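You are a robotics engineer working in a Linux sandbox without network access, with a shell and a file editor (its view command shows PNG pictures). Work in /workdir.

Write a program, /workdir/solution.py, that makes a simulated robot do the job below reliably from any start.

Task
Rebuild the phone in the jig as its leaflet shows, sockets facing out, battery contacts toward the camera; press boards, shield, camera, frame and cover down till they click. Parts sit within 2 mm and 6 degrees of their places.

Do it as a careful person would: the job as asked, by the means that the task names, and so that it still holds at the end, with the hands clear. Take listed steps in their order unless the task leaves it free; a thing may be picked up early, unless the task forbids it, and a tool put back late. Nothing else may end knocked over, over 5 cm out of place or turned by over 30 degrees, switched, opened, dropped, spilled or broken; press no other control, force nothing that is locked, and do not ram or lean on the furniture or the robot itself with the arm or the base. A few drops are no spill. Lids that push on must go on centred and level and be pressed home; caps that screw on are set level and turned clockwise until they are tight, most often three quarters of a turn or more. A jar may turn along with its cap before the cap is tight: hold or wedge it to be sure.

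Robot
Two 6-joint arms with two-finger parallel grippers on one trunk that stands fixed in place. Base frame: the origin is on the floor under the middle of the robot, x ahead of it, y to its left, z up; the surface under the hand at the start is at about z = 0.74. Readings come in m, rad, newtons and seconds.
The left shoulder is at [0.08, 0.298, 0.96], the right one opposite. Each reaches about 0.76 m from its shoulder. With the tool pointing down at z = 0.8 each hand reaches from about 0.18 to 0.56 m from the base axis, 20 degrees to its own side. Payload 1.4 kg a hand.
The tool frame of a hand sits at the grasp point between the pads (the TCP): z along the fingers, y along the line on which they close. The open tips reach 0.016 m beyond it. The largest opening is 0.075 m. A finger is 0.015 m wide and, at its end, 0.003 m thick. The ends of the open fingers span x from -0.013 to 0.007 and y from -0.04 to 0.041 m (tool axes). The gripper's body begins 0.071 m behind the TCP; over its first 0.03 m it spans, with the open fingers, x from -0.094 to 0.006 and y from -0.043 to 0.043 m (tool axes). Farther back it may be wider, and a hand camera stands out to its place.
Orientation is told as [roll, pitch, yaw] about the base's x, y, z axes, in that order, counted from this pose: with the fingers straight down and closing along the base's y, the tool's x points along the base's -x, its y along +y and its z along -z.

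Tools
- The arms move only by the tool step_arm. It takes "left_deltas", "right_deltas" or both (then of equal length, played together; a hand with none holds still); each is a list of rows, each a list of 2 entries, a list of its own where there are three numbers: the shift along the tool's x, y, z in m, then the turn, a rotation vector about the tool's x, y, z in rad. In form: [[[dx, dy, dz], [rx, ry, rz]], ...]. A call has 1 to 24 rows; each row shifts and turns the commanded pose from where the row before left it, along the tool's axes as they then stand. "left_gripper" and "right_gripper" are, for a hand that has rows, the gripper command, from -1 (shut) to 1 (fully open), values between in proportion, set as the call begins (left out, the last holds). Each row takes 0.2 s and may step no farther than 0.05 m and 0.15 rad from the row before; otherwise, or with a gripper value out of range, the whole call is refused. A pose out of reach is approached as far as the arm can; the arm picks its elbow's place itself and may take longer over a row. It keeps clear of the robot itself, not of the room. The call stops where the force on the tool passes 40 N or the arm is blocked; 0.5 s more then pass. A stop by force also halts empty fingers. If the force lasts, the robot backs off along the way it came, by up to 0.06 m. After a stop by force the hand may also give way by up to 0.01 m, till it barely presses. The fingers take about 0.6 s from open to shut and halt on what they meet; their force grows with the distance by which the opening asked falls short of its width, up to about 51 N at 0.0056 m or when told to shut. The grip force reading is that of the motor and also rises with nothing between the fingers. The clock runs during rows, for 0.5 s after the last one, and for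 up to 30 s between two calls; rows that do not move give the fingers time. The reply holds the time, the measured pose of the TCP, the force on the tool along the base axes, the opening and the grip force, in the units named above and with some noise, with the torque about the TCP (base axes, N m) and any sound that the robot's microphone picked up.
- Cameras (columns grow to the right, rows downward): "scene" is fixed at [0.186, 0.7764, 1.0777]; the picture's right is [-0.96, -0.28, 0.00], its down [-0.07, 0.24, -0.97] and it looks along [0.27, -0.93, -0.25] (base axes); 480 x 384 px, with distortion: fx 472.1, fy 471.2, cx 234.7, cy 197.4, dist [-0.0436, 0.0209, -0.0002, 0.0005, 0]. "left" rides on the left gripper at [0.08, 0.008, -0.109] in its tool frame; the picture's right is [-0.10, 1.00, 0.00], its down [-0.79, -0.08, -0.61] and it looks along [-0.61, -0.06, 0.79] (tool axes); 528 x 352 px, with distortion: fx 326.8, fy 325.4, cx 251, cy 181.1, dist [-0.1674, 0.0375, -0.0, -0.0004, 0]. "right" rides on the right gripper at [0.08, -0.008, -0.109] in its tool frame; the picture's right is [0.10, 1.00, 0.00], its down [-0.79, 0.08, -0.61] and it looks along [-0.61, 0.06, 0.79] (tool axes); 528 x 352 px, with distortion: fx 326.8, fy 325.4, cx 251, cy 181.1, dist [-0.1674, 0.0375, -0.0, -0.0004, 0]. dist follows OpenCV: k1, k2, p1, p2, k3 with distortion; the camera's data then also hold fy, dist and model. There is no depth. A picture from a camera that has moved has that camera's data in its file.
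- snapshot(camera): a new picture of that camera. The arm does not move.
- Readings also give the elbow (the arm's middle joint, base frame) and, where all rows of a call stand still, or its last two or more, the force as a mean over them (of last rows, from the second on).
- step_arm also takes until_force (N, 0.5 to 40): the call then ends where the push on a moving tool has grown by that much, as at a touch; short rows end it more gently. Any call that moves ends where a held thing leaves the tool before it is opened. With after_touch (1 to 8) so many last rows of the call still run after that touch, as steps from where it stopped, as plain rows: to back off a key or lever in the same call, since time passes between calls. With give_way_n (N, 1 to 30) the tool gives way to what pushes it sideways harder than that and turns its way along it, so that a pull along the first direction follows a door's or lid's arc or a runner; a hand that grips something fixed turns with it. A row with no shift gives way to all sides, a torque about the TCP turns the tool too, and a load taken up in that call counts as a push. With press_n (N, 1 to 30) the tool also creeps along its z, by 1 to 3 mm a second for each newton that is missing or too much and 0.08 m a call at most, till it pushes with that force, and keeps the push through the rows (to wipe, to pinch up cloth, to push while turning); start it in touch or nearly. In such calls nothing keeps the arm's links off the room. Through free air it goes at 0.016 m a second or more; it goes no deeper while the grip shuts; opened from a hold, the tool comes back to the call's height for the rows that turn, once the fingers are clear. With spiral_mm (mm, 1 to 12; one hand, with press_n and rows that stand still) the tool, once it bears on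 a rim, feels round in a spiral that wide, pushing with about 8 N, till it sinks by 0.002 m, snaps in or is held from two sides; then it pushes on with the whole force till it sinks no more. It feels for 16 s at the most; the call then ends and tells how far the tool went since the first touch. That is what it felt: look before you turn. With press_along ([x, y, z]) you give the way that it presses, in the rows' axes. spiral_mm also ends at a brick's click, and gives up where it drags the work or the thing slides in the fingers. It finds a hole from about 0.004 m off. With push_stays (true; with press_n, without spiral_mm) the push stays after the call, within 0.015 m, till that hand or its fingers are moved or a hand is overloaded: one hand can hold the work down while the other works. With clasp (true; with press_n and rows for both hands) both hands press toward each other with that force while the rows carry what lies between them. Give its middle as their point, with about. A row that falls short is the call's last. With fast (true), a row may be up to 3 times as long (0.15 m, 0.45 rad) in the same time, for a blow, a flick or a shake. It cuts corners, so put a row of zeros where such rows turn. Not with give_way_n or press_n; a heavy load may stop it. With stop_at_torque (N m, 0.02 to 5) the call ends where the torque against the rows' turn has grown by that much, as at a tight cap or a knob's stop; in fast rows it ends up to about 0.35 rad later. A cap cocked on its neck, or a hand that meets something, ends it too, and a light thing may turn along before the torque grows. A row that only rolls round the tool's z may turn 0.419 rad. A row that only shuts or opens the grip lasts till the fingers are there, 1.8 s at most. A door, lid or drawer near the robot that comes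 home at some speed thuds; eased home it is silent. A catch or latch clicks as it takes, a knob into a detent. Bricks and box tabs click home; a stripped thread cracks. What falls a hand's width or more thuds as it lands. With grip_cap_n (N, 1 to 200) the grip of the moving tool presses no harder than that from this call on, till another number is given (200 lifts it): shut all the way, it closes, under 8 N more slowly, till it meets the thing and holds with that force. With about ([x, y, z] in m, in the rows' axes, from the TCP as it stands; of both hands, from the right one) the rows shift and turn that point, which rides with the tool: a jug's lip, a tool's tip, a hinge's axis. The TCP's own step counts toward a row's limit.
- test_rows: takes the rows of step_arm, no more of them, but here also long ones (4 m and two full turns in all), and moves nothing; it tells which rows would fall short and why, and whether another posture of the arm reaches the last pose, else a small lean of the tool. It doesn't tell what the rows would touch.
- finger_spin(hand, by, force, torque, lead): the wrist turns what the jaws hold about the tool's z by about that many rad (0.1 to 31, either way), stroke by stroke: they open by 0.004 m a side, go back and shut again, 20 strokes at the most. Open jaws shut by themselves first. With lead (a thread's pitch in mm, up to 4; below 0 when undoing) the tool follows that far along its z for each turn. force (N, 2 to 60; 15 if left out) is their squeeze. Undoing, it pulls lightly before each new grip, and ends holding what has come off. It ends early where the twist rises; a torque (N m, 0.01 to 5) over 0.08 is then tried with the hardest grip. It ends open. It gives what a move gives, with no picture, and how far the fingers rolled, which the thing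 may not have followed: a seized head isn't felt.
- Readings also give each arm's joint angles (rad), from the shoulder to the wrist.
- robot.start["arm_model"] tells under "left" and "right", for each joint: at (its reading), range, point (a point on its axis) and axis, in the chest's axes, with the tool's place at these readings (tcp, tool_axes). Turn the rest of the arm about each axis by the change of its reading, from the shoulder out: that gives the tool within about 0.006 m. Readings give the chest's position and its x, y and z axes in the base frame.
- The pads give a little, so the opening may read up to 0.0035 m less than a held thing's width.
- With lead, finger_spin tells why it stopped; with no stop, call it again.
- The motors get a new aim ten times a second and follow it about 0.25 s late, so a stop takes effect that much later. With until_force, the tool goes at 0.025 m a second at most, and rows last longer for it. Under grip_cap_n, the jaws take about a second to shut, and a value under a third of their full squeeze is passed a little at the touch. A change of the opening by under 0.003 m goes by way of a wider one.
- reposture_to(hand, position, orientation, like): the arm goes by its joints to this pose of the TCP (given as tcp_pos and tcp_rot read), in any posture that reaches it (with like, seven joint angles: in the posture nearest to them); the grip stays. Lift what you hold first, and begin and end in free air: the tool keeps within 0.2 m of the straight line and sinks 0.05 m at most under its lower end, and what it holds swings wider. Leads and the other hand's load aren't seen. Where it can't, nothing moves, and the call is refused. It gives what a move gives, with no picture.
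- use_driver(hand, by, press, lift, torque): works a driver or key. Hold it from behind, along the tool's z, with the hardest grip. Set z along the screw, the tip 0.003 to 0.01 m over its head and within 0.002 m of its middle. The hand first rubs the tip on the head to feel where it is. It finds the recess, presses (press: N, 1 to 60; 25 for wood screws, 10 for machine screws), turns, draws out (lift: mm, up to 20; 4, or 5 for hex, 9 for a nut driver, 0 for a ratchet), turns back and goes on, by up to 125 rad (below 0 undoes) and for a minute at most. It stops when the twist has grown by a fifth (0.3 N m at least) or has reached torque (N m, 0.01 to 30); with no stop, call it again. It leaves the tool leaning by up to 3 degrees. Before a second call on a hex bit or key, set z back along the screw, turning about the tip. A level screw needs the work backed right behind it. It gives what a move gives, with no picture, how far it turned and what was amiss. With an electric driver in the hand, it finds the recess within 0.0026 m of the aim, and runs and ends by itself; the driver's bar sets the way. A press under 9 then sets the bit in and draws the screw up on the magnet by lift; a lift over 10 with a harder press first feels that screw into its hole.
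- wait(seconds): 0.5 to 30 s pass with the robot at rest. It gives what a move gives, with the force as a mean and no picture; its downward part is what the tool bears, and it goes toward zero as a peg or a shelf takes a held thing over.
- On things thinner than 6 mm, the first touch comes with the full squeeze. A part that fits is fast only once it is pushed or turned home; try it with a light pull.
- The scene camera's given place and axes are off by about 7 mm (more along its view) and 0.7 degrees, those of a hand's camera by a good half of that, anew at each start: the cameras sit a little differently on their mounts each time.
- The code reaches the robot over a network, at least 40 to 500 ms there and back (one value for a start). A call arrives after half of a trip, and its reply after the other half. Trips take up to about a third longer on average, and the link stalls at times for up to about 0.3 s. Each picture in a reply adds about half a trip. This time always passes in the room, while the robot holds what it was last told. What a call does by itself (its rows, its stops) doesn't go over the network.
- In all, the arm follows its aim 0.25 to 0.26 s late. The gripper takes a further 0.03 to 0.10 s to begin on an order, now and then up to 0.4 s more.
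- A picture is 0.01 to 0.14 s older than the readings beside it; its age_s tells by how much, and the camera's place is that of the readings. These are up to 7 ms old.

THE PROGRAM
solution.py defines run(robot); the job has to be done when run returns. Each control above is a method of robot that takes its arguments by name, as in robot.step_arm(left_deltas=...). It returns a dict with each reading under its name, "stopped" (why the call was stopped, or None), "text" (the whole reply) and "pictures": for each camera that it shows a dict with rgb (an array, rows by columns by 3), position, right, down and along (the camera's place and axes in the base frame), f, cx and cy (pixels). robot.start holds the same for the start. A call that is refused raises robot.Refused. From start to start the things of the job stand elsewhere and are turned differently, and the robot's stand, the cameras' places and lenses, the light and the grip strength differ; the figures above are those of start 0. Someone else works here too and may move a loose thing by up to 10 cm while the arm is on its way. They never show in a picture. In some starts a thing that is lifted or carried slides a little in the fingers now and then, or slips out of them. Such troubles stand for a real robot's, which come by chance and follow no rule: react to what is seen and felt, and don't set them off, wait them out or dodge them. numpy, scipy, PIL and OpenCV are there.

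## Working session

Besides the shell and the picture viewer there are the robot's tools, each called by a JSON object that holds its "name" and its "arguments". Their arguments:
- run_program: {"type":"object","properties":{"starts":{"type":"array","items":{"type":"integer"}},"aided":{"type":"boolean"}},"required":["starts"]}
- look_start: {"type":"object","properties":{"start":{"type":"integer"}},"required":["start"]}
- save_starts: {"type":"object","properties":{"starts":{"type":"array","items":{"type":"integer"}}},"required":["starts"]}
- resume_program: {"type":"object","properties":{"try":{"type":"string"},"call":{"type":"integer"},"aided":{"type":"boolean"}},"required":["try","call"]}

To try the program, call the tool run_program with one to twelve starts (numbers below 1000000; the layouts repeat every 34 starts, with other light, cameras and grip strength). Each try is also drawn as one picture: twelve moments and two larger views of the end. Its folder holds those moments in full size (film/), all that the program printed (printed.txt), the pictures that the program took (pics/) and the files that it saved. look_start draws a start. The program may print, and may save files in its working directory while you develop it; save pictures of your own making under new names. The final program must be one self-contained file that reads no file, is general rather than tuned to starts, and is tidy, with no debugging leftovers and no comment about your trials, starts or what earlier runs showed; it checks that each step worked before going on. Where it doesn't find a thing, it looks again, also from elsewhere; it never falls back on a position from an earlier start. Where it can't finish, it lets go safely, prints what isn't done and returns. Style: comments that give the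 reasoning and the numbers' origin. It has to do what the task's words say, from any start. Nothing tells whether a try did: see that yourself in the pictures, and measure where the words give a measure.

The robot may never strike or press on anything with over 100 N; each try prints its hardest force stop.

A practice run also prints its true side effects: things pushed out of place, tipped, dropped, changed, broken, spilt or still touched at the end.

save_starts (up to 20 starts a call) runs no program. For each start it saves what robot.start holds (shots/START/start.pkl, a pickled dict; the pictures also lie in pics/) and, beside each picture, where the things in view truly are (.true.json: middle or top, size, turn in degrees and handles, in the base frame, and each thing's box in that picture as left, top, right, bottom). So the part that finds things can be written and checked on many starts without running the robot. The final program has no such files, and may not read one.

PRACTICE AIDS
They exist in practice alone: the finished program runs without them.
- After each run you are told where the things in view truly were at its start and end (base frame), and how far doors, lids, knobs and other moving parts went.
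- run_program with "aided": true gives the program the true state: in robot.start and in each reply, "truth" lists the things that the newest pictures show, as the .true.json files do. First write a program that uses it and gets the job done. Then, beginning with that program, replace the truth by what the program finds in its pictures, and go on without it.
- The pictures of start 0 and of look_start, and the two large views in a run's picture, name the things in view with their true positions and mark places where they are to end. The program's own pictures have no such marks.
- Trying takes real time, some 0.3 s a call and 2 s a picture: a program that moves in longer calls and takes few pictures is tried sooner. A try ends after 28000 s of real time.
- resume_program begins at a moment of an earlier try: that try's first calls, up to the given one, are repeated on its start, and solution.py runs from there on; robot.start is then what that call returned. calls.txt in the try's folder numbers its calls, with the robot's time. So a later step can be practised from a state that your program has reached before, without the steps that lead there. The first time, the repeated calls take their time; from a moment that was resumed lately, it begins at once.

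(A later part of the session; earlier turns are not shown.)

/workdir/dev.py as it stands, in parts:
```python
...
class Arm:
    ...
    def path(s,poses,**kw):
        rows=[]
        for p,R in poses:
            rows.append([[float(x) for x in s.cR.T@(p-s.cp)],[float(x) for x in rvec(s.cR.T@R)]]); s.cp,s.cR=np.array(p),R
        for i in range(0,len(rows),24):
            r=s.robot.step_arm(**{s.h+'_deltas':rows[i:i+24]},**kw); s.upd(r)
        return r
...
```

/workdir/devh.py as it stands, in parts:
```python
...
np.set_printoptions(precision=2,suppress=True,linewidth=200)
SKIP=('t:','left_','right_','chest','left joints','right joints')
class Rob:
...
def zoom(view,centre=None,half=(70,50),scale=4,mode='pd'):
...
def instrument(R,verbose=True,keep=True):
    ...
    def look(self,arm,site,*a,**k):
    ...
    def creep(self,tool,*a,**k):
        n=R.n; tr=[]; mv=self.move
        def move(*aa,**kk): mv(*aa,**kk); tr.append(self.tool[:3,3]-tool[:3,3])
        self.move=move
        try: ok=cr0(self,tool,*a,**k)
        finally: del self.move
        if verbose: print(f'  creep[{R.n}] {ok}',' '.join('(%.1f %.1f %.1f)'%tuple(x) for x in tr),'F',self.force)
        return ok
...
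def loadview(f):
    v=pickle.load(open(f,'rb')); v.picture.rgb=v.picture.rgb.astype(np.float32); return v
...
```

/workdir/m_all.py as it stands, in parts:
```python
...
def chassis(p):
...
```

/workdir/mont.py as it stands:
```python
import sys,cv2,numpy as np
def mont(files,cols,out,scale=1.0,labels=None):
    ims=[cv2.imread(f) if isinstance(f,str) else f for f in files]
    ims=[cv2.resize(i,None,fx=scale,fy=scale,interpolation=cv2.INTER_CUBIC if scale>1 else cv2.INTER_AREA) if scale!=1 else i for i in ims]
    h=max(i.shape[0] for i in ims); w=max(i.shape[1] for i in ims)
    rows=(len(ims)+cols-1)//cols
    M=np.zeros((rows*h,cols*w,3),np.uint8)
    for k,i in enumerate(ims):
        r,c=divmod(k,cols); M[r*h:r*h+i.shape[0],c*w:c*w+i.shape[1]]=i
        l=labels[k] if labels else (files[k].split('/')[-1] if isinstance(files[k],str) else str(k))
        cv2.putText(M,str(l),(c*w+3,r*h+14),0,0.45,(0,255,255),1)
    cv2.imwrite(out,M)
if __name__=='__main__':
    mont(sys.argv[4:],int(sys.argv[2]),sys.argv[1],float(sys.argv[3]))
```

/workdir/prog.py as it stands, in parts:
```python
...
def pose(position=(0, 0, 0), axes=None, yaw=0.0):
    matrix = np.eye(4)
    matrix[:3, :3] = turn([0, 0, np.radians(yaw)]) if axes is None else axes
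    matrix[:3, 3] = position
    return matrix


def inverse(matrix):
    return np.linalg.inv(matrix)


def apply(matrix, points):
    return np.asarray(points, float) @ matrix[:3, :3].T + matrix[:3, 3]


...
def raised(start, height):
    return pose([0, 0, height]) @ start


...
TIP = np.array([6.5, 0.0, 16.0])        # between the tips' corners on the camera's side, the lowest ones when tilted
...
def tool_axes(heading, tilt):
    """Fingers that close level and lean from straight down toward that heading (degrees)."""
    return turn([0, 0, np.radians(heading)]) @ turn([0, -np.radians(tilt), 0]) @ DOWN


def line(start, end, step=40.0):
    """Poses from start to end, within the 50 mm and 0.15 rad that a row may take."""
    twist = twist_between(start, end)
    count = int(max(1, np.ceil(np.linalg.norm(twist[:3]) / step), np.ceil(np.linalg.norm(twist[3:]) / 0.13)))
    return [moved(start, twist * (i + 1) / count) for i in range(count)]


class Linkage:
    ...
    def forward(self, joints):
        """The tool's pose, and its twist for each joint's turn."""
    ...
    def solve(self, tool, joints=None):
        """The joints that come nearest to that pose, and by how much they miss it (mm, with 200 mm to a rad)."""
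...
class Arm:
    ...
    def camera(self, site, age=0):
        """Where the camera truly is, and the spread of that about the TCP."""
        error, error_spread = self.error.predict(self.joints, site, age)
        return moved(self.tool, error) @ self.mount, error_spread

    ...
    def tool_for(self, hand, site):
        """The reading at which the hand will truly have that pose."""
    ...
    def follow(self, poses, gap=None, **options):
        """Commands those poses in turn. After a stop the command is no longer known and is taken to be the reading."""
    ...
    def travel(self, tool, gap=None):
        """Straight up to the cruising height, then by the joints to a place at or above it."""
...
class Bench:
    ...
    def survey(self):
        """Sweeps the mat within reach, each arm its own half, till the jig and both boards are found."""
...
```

```bash
cd /workdir; cat > exp5.py <<'EOF'
from exp1 import *
def loaded(arm,command,force,KP,point=TIP):
    K=arm.linkage; q=K.solve(command,arm.joints)[0]; tool,J=K.forward(arm.joints)
    F=np.array(force,float); tau=J.T@np.r_[F,np.cross(tool[:3,:3]@point,F)]/1000
    return K.forward(q+tau/KP)[0]@inverse(K.forward(q)[0])@command
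def run(robot):
    R=Rob(robot); instrument(R); b=Bench(R); b.survey(); arm=b.arms[0]; K=arm.linkage; D=[]
    def H(dz):
        T=pose(axes=tool_axes(90,30)); T[:3,3]=np.array([-4,0,3.1+dz])-T[:3,:3]@TIP; return b.chassis.pose@T
    arm.travel(arm.tool_for(H(45),b.jig),0); b.look(arm,b.jig)
    arm.move(line(arm.command,arm.tool_for(H(12),b.jig),8)); arm.creep(arm.tool_for(H(7),b.jig),1,2); b.look(arm,b.jig)
    learn=arm.error.learn
    for KP in ([80,80,80,10,10,10],[80,80,80,40,10,10]):
        KP=np.array(KP,float); arm.error.learn=learn
        arm.creep(arm.tool_for(H(5),b.jig),1,1.5);arm.creep(arm.tool_for(H(1),b.jig),1,0.7); b.look(arm,b.jig); arm.error.learn=lambda *a:None
        c0=arm.command; t0=arm.tool; q0=K.solve(t0,arm.joints)[0]
        for F in [(0,0,-z) for z in (1,2,3,4,6,8,11,14,18,14,8,4,2,0)]:
            c=loaded(arm,c0,F,KP); st=arm.follow(line(arm.command,c,5)+[c,c,c]); q=K.solve(arm.tool,arm.joints)[0]; qc=K.solve(arm.command,arm.joints)[0]
            s=''
            if F[2] in(-2,-4,-8,-18,0):
                v=b.look(arm,b.jig); s=apply(inverse(b.chassis.pose)@v.camera@arm.fingers.pose,TIP)
            print(F,'tip',apply(arm.tool,TIP)-apply(t0,TIP),'dq',((q-q0)*1000).round(0),'lag',((qc-q)*1000).round(0),'F',arm.reply.get('left_mean force'),arm.reply['left_moment'],s)
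            D.append((F,arm.command,arm.tool,arm.reply))
            if st: break
        arm.move(line(arm.command,raised(arm.command,20),5))
    pickle.dump((R.start,D),open('d.pkl','wb'))
EOF
cat > solution.py <<'EOF'
import sys; sys.path.insert(0,'/workdir')
from exp5 import run
EOF
sed -i "s/SKIP=('t:'/SKIP=('stopped in','t:'/" devh.py
```

```text
(no output)
```

{"name": "run_program", "arguments": {"starts": [0], "aided": true}}

```text
start 0: the program ran to its end; ended at 122 s after 83 calls; force stops 0; side effects: none; picture: runs/016_start0/film.png
truly, at the start (base frame, m): blue earphone socket middle [0.48, 0.293, 0.756], turned -121.0 degrees; round gold buzzer motor middle [0.431, 0.211, 0.756], turned -121.0 degrees; black ringer speaker middle [0.4, 0.25, 0.756], turned -121.0 degrees; slim black battery middle [0.437, -0.091, 0.757], turned -30.0 degrees; teal logic board middle [0.521, 0.257, 0.756], turned -121.0 degrees; silver shield cover middle [0.494, 0.18, 0.753], turned -121.0 degrees; square camera module middle [0.455, 0.252, 0.758], turned -121.0 degrees; green port board middle [0.433, 0.305, 0.756], turned -121.0 degrees; white middle frame middle [0.549, -0.102, 0.755], turned -120.0 degrees; red back cover middle [0.502, -0.181, 0.755], turned -120.0 degrees; white parts board middle [0.463, 0.238, 0.747], turned -121.0 degrees; cracked display middle [0.453, 0.453, 0.756], turned -90.0 degrees; black spares board middle [0.453, 0.453, 0.747], turned -90.0 degrees; grey parts board middle [0.503, -0.129, 0.749], turned -120.0 degrees; stripped grey chassis middle [0.523, 0.048, 0.767], turned -90.0 degrees; red scrap tray middle [0.578, 0.438, 0.75], turned -90.0 degrees
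truly, at the end (base frame, m): blue earphone socket middle [0.48, 0.293, 0.756], turned -121.0 degrees; round gold buzzer motor middle [0.431, 0.211, 0.756], turned -121.0 degrees; black ringer speaker middle [0.4, 0.25, 0.756], turned -121.0 degrees; slim black battery middle [0.437, -0.091, 0.757], turned -30.0 degrees; teal logic board middle [0.521, 0.257, 0.756], turned -121.0 degrees; silver shield cover middle [0.494, 0.18, 0.753], turned -121.0 degrees; square camera module middle [0.455, 0.252, 0.758], turned -121.0 degrees; green port board middle [0.433, 0.305, 0.756], turned -121.0 degrees; white middle frame middle [0.549, -0.102, 0.755], turned -120.0 degrees; red back cover middle [0.502, -0.181, 0.755], turned -120.0 degrees; stripped grey chassis middle [0.523, 0.048, 0.767], turned -90.0 degrees; grey parts board middle [0.503, -0.129, 0.749], turned -120.0 degrees; white parts board middle [0.463, 0.238, 0.747], turned -121.0 degrees; phone rebuild leaflet middle [0.782, -0.071, 0.873], turned -96.0 degrees; red scrap tray middle [0.578, 0.438, 0.75], turned -90.0 degrees
 4. -3.  1.  2.  1.] lag [ -1.  14.  16.   5. -13.  -1.] F [0.63, -0.04, 4.85] [0.03, 0.1, 0.04] 
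 look[66] l jig q0.61 d [ 0.4  0.4  1.  -0.  -0.1  0. ] sd [0.3 0.3 0.3] jig0.61 cha0.62 fin0.68
(0, 0, -4) tip [-0.35 -0.58 -1.51] dq [ 1.  5. -5.  3. -0.  0.] lag [ -2.  19.  21.   6. -14.  -1.] F [0.12, -0.28, 5.93] [0.02, 0.14, -0.04] [-3.01  0.45  4.18]
(0, 0, -6) tip [-0.35 -0.   -2.01] dq [-0.  4. -1. -1. -2.  1.] lag [ -1.  33.  25.  14. -17.  -1.] F [-2.6, 1.68, 7.51] [0.01, 0.06, -0.01] 
 look[69] l jig q0.61 d [ 0.5 -0.4  2.3 -0.  -0.2 -0. ] sd [0.3 0.3 0.3] jig0.61 cha0.60 fin0.67
(0, 0, -8) tip [-0.45  0.2  -2.91] dq [-0.  5.  2. -4. -2.  0.] lag [ -0.  45.  31.  22. -22.  -1.] F [-2.14, 1.08, 9.55] [0.04, 0.11, 0.02] [-3.    0.49  4.02]
(0, 0, -11) tip [-0.89 -0.74 -4.12] dq [ 0.  8.  1. -6. -5. -0.] lag [ -1.  61.  43.  30. -26.  -1.] F [-2.21, 0.99, 13.25] [0.05, 0.14, -0.01] 
(0, 0, -14) tip [-1.35 -1.21 -4.91] dq [  3.   9.   4. -10.  -1.   2.] lag [ -4.  79.  52.  40. -37.  -3.] F [-2.78, 1.28, 16.21] [0.0, 0.17, -0.03] 
 look[73] l jig q0.18 d [-1.  -2.2  0.3 -0.1 -0.1 -0.1] sd [0.3 0.3 0.3] jig0.25 cha0.12 fin0.57
(0, 0, -18) tip [-1.35 -1.12 -6.31] dq [  2.  11.   6. -15.  -3.  -2.] lag [ -3. 103.  65.  55. -45.  -1.] F [-2.73, 0.99, 20.26] [0.06, 0.16, 0.02] [ 0.11 -1.94 -1.33]
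(0, 0, -14) tip [-0.74 -0.8  -4.81] dq [  2.   9.   3. -11.  -2.  -2.] lag [ -2.  79.  53.  42. -36.   0.] F [-4.57, 2.81, 15.16] [0.01, 0.06, 0.01] 
 look[76] l jig q0.65 d [ 0.9  0.1  2.3  0.  -0.1 -0.1] sd [0.3 0.3 0.3] jig0.70 cha0.62 fin0.70
(0, 0, -8) tip [-0.19 -0.64 -2.9 ] dq [ 3.  7. -0. -6.  4. -2.] lag [ -3.  43.  33.  23. -27.   1.] F [-2.22, 1.19, 9.41] [0.04, 0.1, -0.01] [-2.99  0.49  4.04]
 look[78] l jig q0.65 d [ 0.2 -0.5  1.   0.  -0.1 -0.1] sd [0.3 0.3 0.3] jig0.70 cha0.61 fin0.69
(0, 0, -4) tip [ 0.53 -0.14 -1.4 ] dq [ 1.  5. -2. -3.  3. -3.] lag [ -2.  20.  19.  11. -18.   3.] F [-0.79, 0.38, 5.12] [0.03, 0.07, -0.01] [-3.02  0.46  4.19]
 look[80] l jig q0.64 d [-0.2 -0.5  0.3 -0.   0.  -0.1] sd [0.3 0.3 0.3] jig0.70 cha0.60 fin0.66
(0, 0, -2) tip [ 0.96 -0.1  -0.59] dq [ 2.  4. -4. -1.  6. -3.] lag [ -2.   7.  14.   5. -16.   3.] F [-1.2, 0.38, 3.31] [0.01, 0.01, 0.02] [-3.02  0.44  4.26]
 look[82] l jig q0.63 d [-0.6 -0.6 -0.2  0.   0.  -0.2] sd [0.3 0.3 0.3] jig0.67 cha0.60 fin0.67
(0, 0, 0) tip [ 1.37 -0.    0.01] dq [ 1.  4. -7.  2.  7. -3.] lag [ -2.  -5.   8.  -2. -11.   3.] F [-0.34, 0.26, 1.17] [0.02, 0.01, -0.02] [-3.01  0.43  4.35]
```

```bash
cd /workdir; grep -v "^ look\|^  creep" runs/016_start0/printed.txt | head -20 | cut -c1-220
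```

```text
 sight[3] left jig True (array([539.54,  36.53, 764.  ]), np.float64(-89.5))
 sight[3] left white board True (array([460.78, 229.56, 740.  ]), np.float64(-119.9))
 sight[3] left grey board True (array([ 506.91, -136.65,  740.  ]), np.float64(-118.7))
(0, 0, -1) tip [-0.1 -0.2 -0.4] dq [ 0.  1.  0. -1.  0.  0.] lag [  2.   7.  20.  -3. -11.   7.] F [-0.86, 1.1, 4.25] [0.01, 0.01, -0.04] 
(0, 0, -2) tip [-0.27 -0.51 -0.69] dq [ 1. -0.  4. -6.  1.  0.] lag [  1.  14.  20.  11. -14.   7.] F [1.86, -0.9, 5.41] [0.06, 0.08, -0.03] [-3.74 -0.24  4.21]
(0, 0, -3) tip [-0.47 -0.51 -1.09] dq [ 2.  0.  6. -8.  1.  1.] lag [  1.  20.  23.  22. -17.   7.] F [-0.37, 0.65, 6.53] [-0.01, 0.06, -0.05] 
(0, 0, -4) tip [-0.4  -0.45 -1.5 ] dq [ 0.  1.  5. -7. -2. -0.] lag [  2.  26.  27.  30. -16.   7.] F [-1.66, 1.2, 6.94] [0.05, 0.0, -0.04] [-3.75 -0.26  4.15]
(0, 0, -6) tip [-0.83 -0.62 -2.21] dq [ 1.  3.  3. -5. -2.  1.] lag [  1.  36.  37.  46. -21.   6.] F [-2.13, 2.0, 7.24] [-0.04, 0.0, -0.03] 
(0, 0, -8) tip [-1.07 -0.56 -3.01] dq [ 0.  4.  4. -7. -5. -1.] lag [  2.  48.  44.  65. -22.   7.] F [-0.64, 0.31, 10.57] [0.01, 0.07, 0.0] [-3.74 -0.27  4.02]
(0, 0, -11) tip [-2.22 -0.82 -4.22] dq [ 2.  6.  4. -4. -4.  3.] lag [  1.  65.  55.  88. -30.   3.] F [-1.1, 0.77, 12.42] [0.02, 0.05, -0.02] 
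(0, 0, -14) tip [-3.6  -1.   -5.54] dq [ 3.  8.  4. -1. -5.  4.] lag [ -1.  82.  67. 111. -35.   1.] F [0.05, -0.17, 14.93] [-0.01, 0.07, -0.02] 
(0, 0, -18) tip [-4.59 -0.42 -7.15] dq [ 2. 10.  7. -1. -9.  4.] lag [  1. 106.  80. 144. -40.   1.] F [0.61, -0.33, 19.52] [0.05, 0.08, -0.05] [-4.72 -4.45 -0.73]
(0, 0, -14) tip [-3.61 -0.6  -5.44] dq [ 2.  7.  6. -2. -6.  2.] lag [  0.  82.  65. 109. -34.   3.] F [-0.47, 1.02, 14.53] [0.0, 0.06, -0.06] 
(0, 0, -8) tip [-1.2  -0.94 -2.8 ] dq [  2.   3.   8. -11.  -0.   3.] lag [  0.  49.  40.  67. -26.   3.] F [1.53, -1.28, 10.66] [0.04, 0.09, -0.04] [-3.76 -0.28  4.05]
(0, 0, -4) tip [-0.58 -0.71 -1.5 ] dq [ 2.  2.  4. -6.  2.  3.] lag [  1.  25.  28.  29. -20.   4.] F [-2.39, 2.11, 5.9] [0.01, -0.02, -0.03] [-3.75 -0.33  4.21]
(0, 0, -2) tip [-0.05 -0.41 -0.89] dq [ 1.  0.  4. -7.  2.  2.] lag [  1.  14.  20.  12. -16.   5.] F [-1.89, 1.41, 4.45] [-0.02, 0.03, 0.01] [-3.76 -0.32  4.26]
(0, 0, 0) tip [ 0.29 -0.27 -0.08] dq [ 2. -0.  3. -5.  6.  4.] lag [  1.   1.  14.  -8. -15.   4.] F [-3.48, 2.58, 2.26] [-0.01, -0.04, -0.03] [-3.76 -0.34  4.36]
(0, 0, -1) tip [ 0.2   0.21 -0.3 ] dq [-0.  1. -1.  0.  1.  1.] lag [-0.  4.  6.  2. -8. -1.] F [-0.15, -0.1, 1.93] [0.03, 0.08, -0.04] 
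(0, 0, -2) tip [ 0.08  0.03 -0.7 ] dq [ 0.  3. -3.  2.  1.  1.] lag [ -1.   9.  12.   2. -11.  -1.] F [-0.68, 0.68, 2.7] [0.05, 0.07, -0.01] [-3.02  0.47  4.32]
(0, 0, -3) tip [-0.02 -0.07 -1.1 ] dq [ 1.  4. -3.  1.  2.  1.] lag [ -1.  14.  16.   5. -13.  -1.] F [0.63, -0.04, 4.85] [0.03, 0.1, 0.04] 
```

```bash
cd /workdir; python3 - <<'EOF'
from devh import *
v=loadview('runs/016_start0/z/066.pkl')
a=zoom(v,half=(40,30),scale=9,mode='pd')
b=zoom(v,half=(160,90),scale=4.5,mode='p')
cv2.imwrite('v/a.png',np.vstack([a,b]))
EOF
```

```text
(no output)
```

View /workdir/v/a.png

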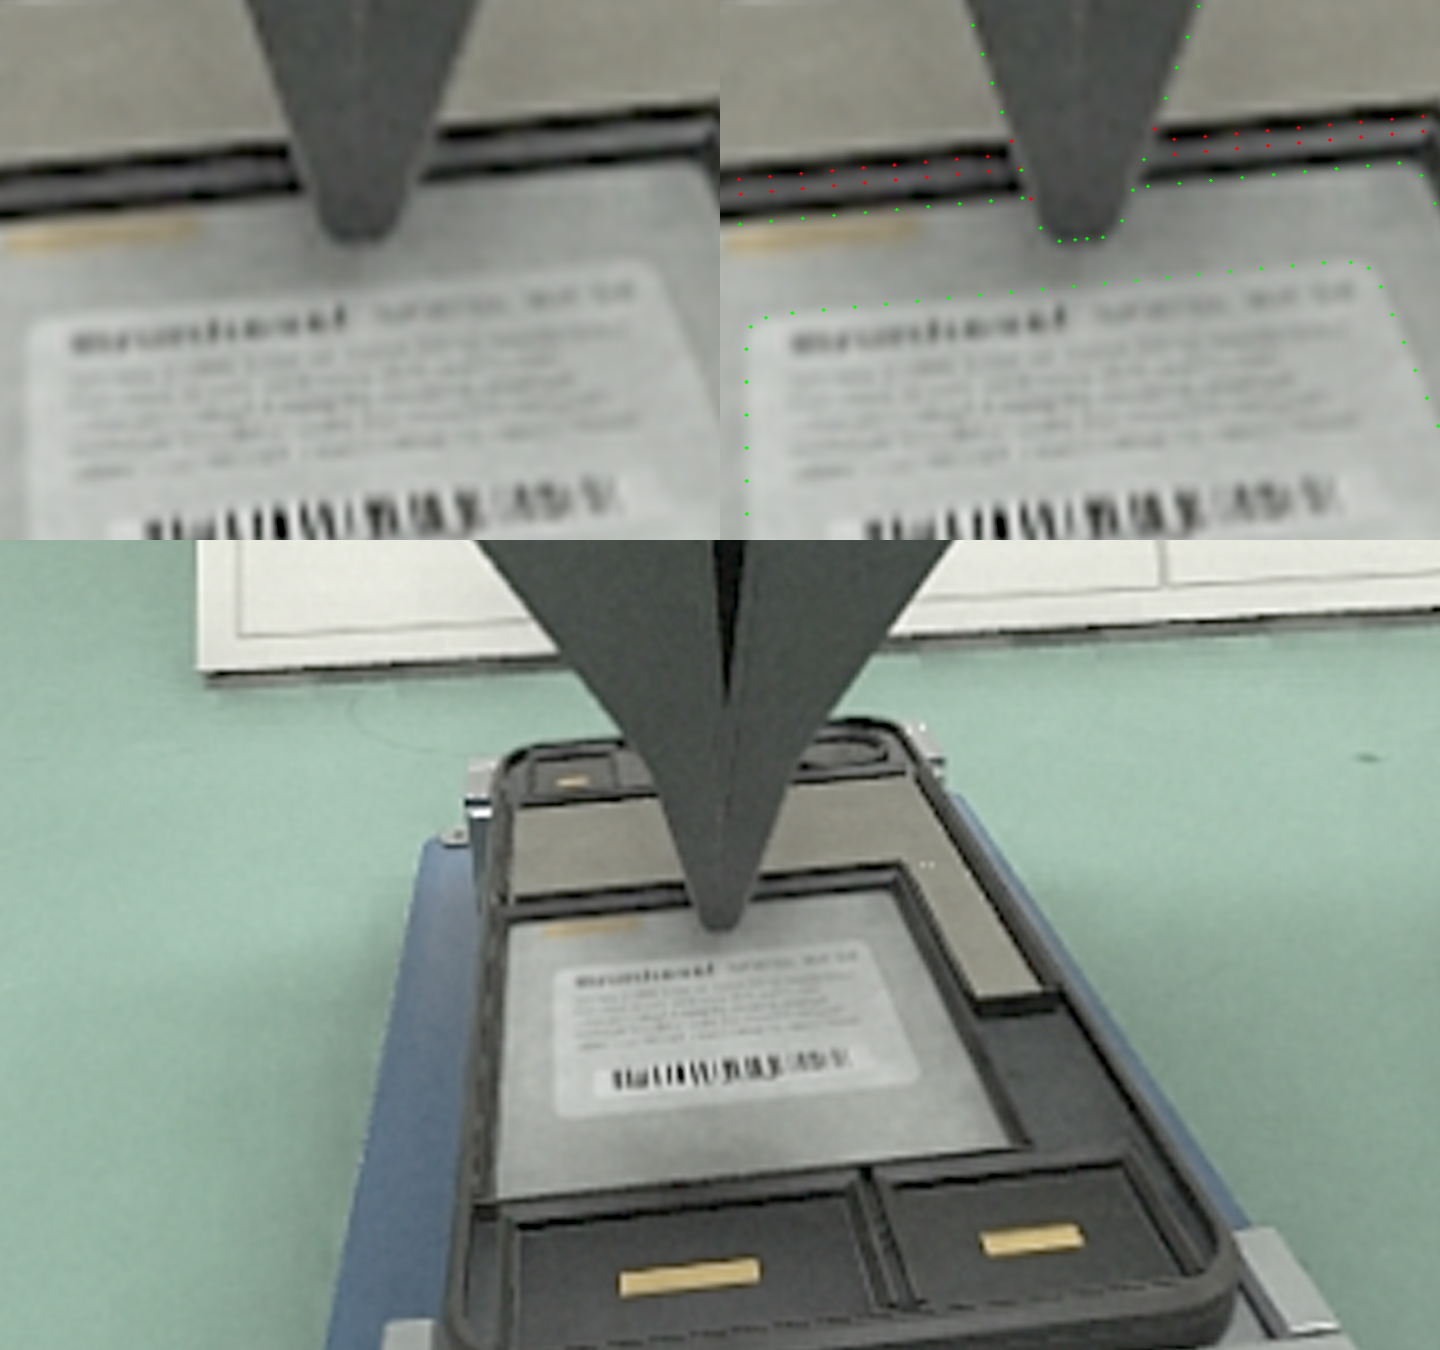

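```bash
cd /workdir; ls runs/002_start1/pics runs/004_start0/pics | head -80; ls pics | head -50
```

```text
runs/002_start1/pics:
000_left.json
000_left.png
000_right.json
000_right.png
000_scene.json
000_scene.png

runs/004_start0/pics:
000_left.json
000_left.png
000_right.json
000_right.png
000_scene.json
000_scene.png
002_right.json
002_right.png
004_right.json
004_right.png
007_right.json
007_right.png
009_right.json
009_right.png
011_right.json
011_right.png
013_right.json
013_right.png
015_right.json
015_right.png
018_right.json
018_right.png
021_left.json
021_left.png
```

```bash
cd /workdir; python3 mont.py v/a.png 4 0.6 $(ls runs/004_start0/pics/0{02,04,07,09,11,13,15,18,21}*.png) $(ls runs/005_start0/pics/*.png | sed -n '4,10p')
```

```text
(no output)
```

View /workdir/v/a.png

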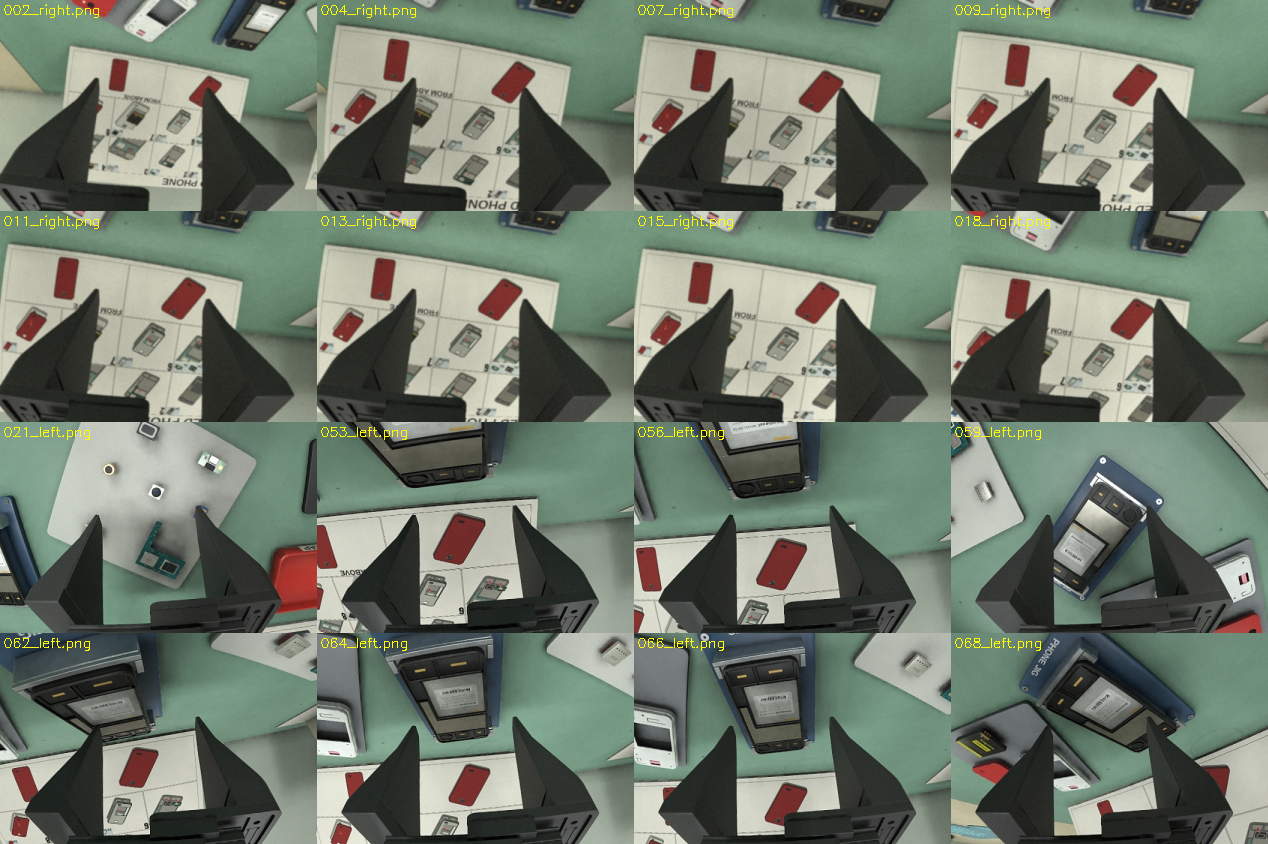

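```bash
cd /workdir; ls runs/005_start0/pics | grep png | tr '\n' ' '; ls runs/006_start0/pics | grep png | tr '\n' ' '; python3 - <<'EOF'
import cv2,numpy as np
ims=[]
for f in ['004_start0/pics/011_right','004_start0/pics/002_right']:
    i=cv2.imread(f'runs/{f}.png')[::-1,::-1]
    ims.append(cv2.resize(i[0:290,60:500],None,fx=2.8,fy=2.8,interpolation=cv2.INTER_CUBIC))
cv2.imwrite('v/a.png',np.vstack(ims))
EOF
```

```text
000_left.png 000_right.png 000_scene.png 053_left.png 056_left.png 059_left.png 062_left.png 064_left.png 066_left.png 068_left.png 071_left.png 073_left.png 076_left.png 078_left.png 082_left.png 084_left.png 000_left.png 000_right.png 000_scene.png 004_left.png 006_left.png 008_left.png 010_left.png 013_left.png 015_left.png 017_left.png 021_left.png 023_left.png 026_left.png 029_left.png 031_left.png 034_left.png 036_left.png 038_left.png 041_left.png 043_left.png 046_left.png 048_left.png 050_left.png 053_left.png 055_left.png 058_left.png 060_left.png 062_left.png 065_left.png 067_left.png 
```

View /workdir/v/a.png

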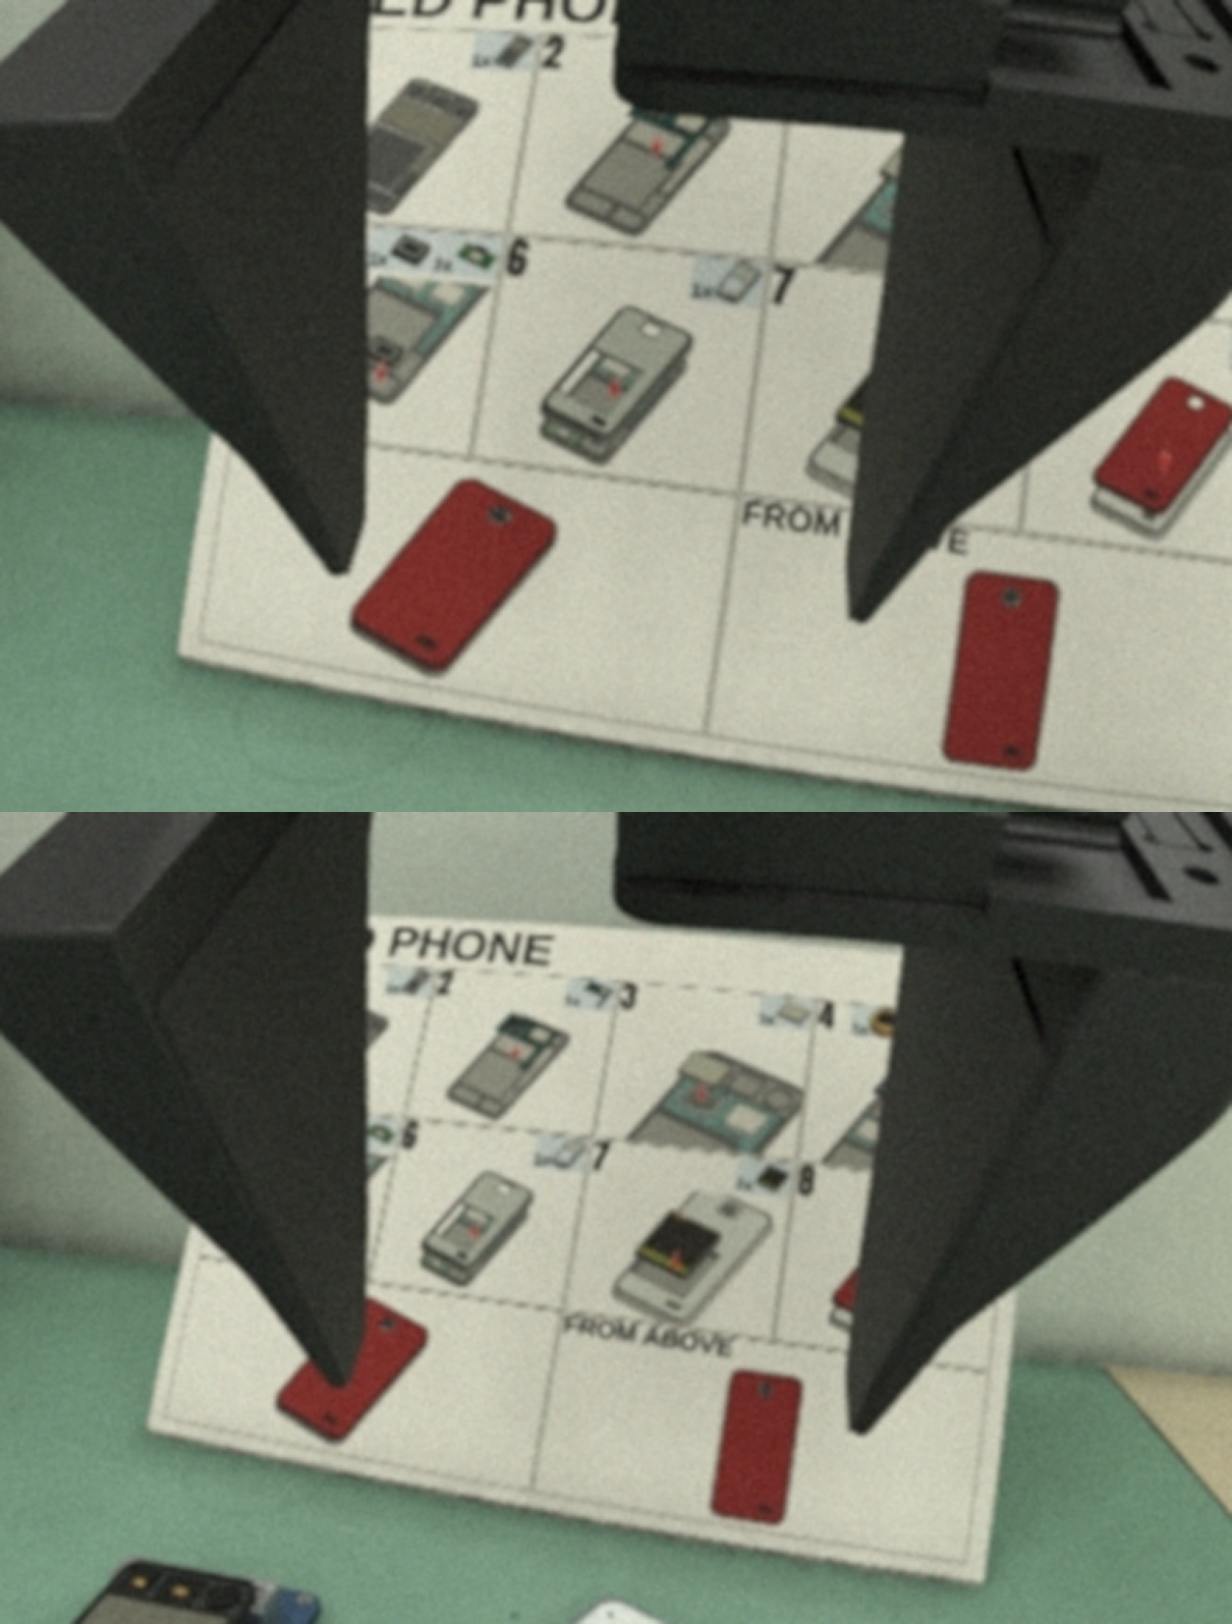

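```bash
cd /workdir; python3 - <<'EOF'
import cv2,numpy as np
ims=[]
for f in ['004_start0/pics/004_right','004_start0/pics/018_right']:
    i=cv2.imread(f'runs/{f}.png')[::-1,::-1]
    ims.append(cv2.resize(i[0:170,200:528],None,fx=2.2,fy=2.2,interpolation=cv2.INTER_CUBIC))
a=np.hstack(ims)
i=cv2.imread('shots/0/pics/000_scene.png')[110:270,0:160]; j=cv2.imread('shots/3/pics/000_scene.png')[110:270,0:200]
b=cv2.resize(np.hstack([i,j]),None,fx=4,fy=4,interpolation=cv2.INTER_CUBIC)
w=min(a.shape[1],b.shape[1]); cv2.imwrite('v/a.png',np.vstack([a[:,:w],b[:,:w]]))
EOF
```

```text
(no output)
```

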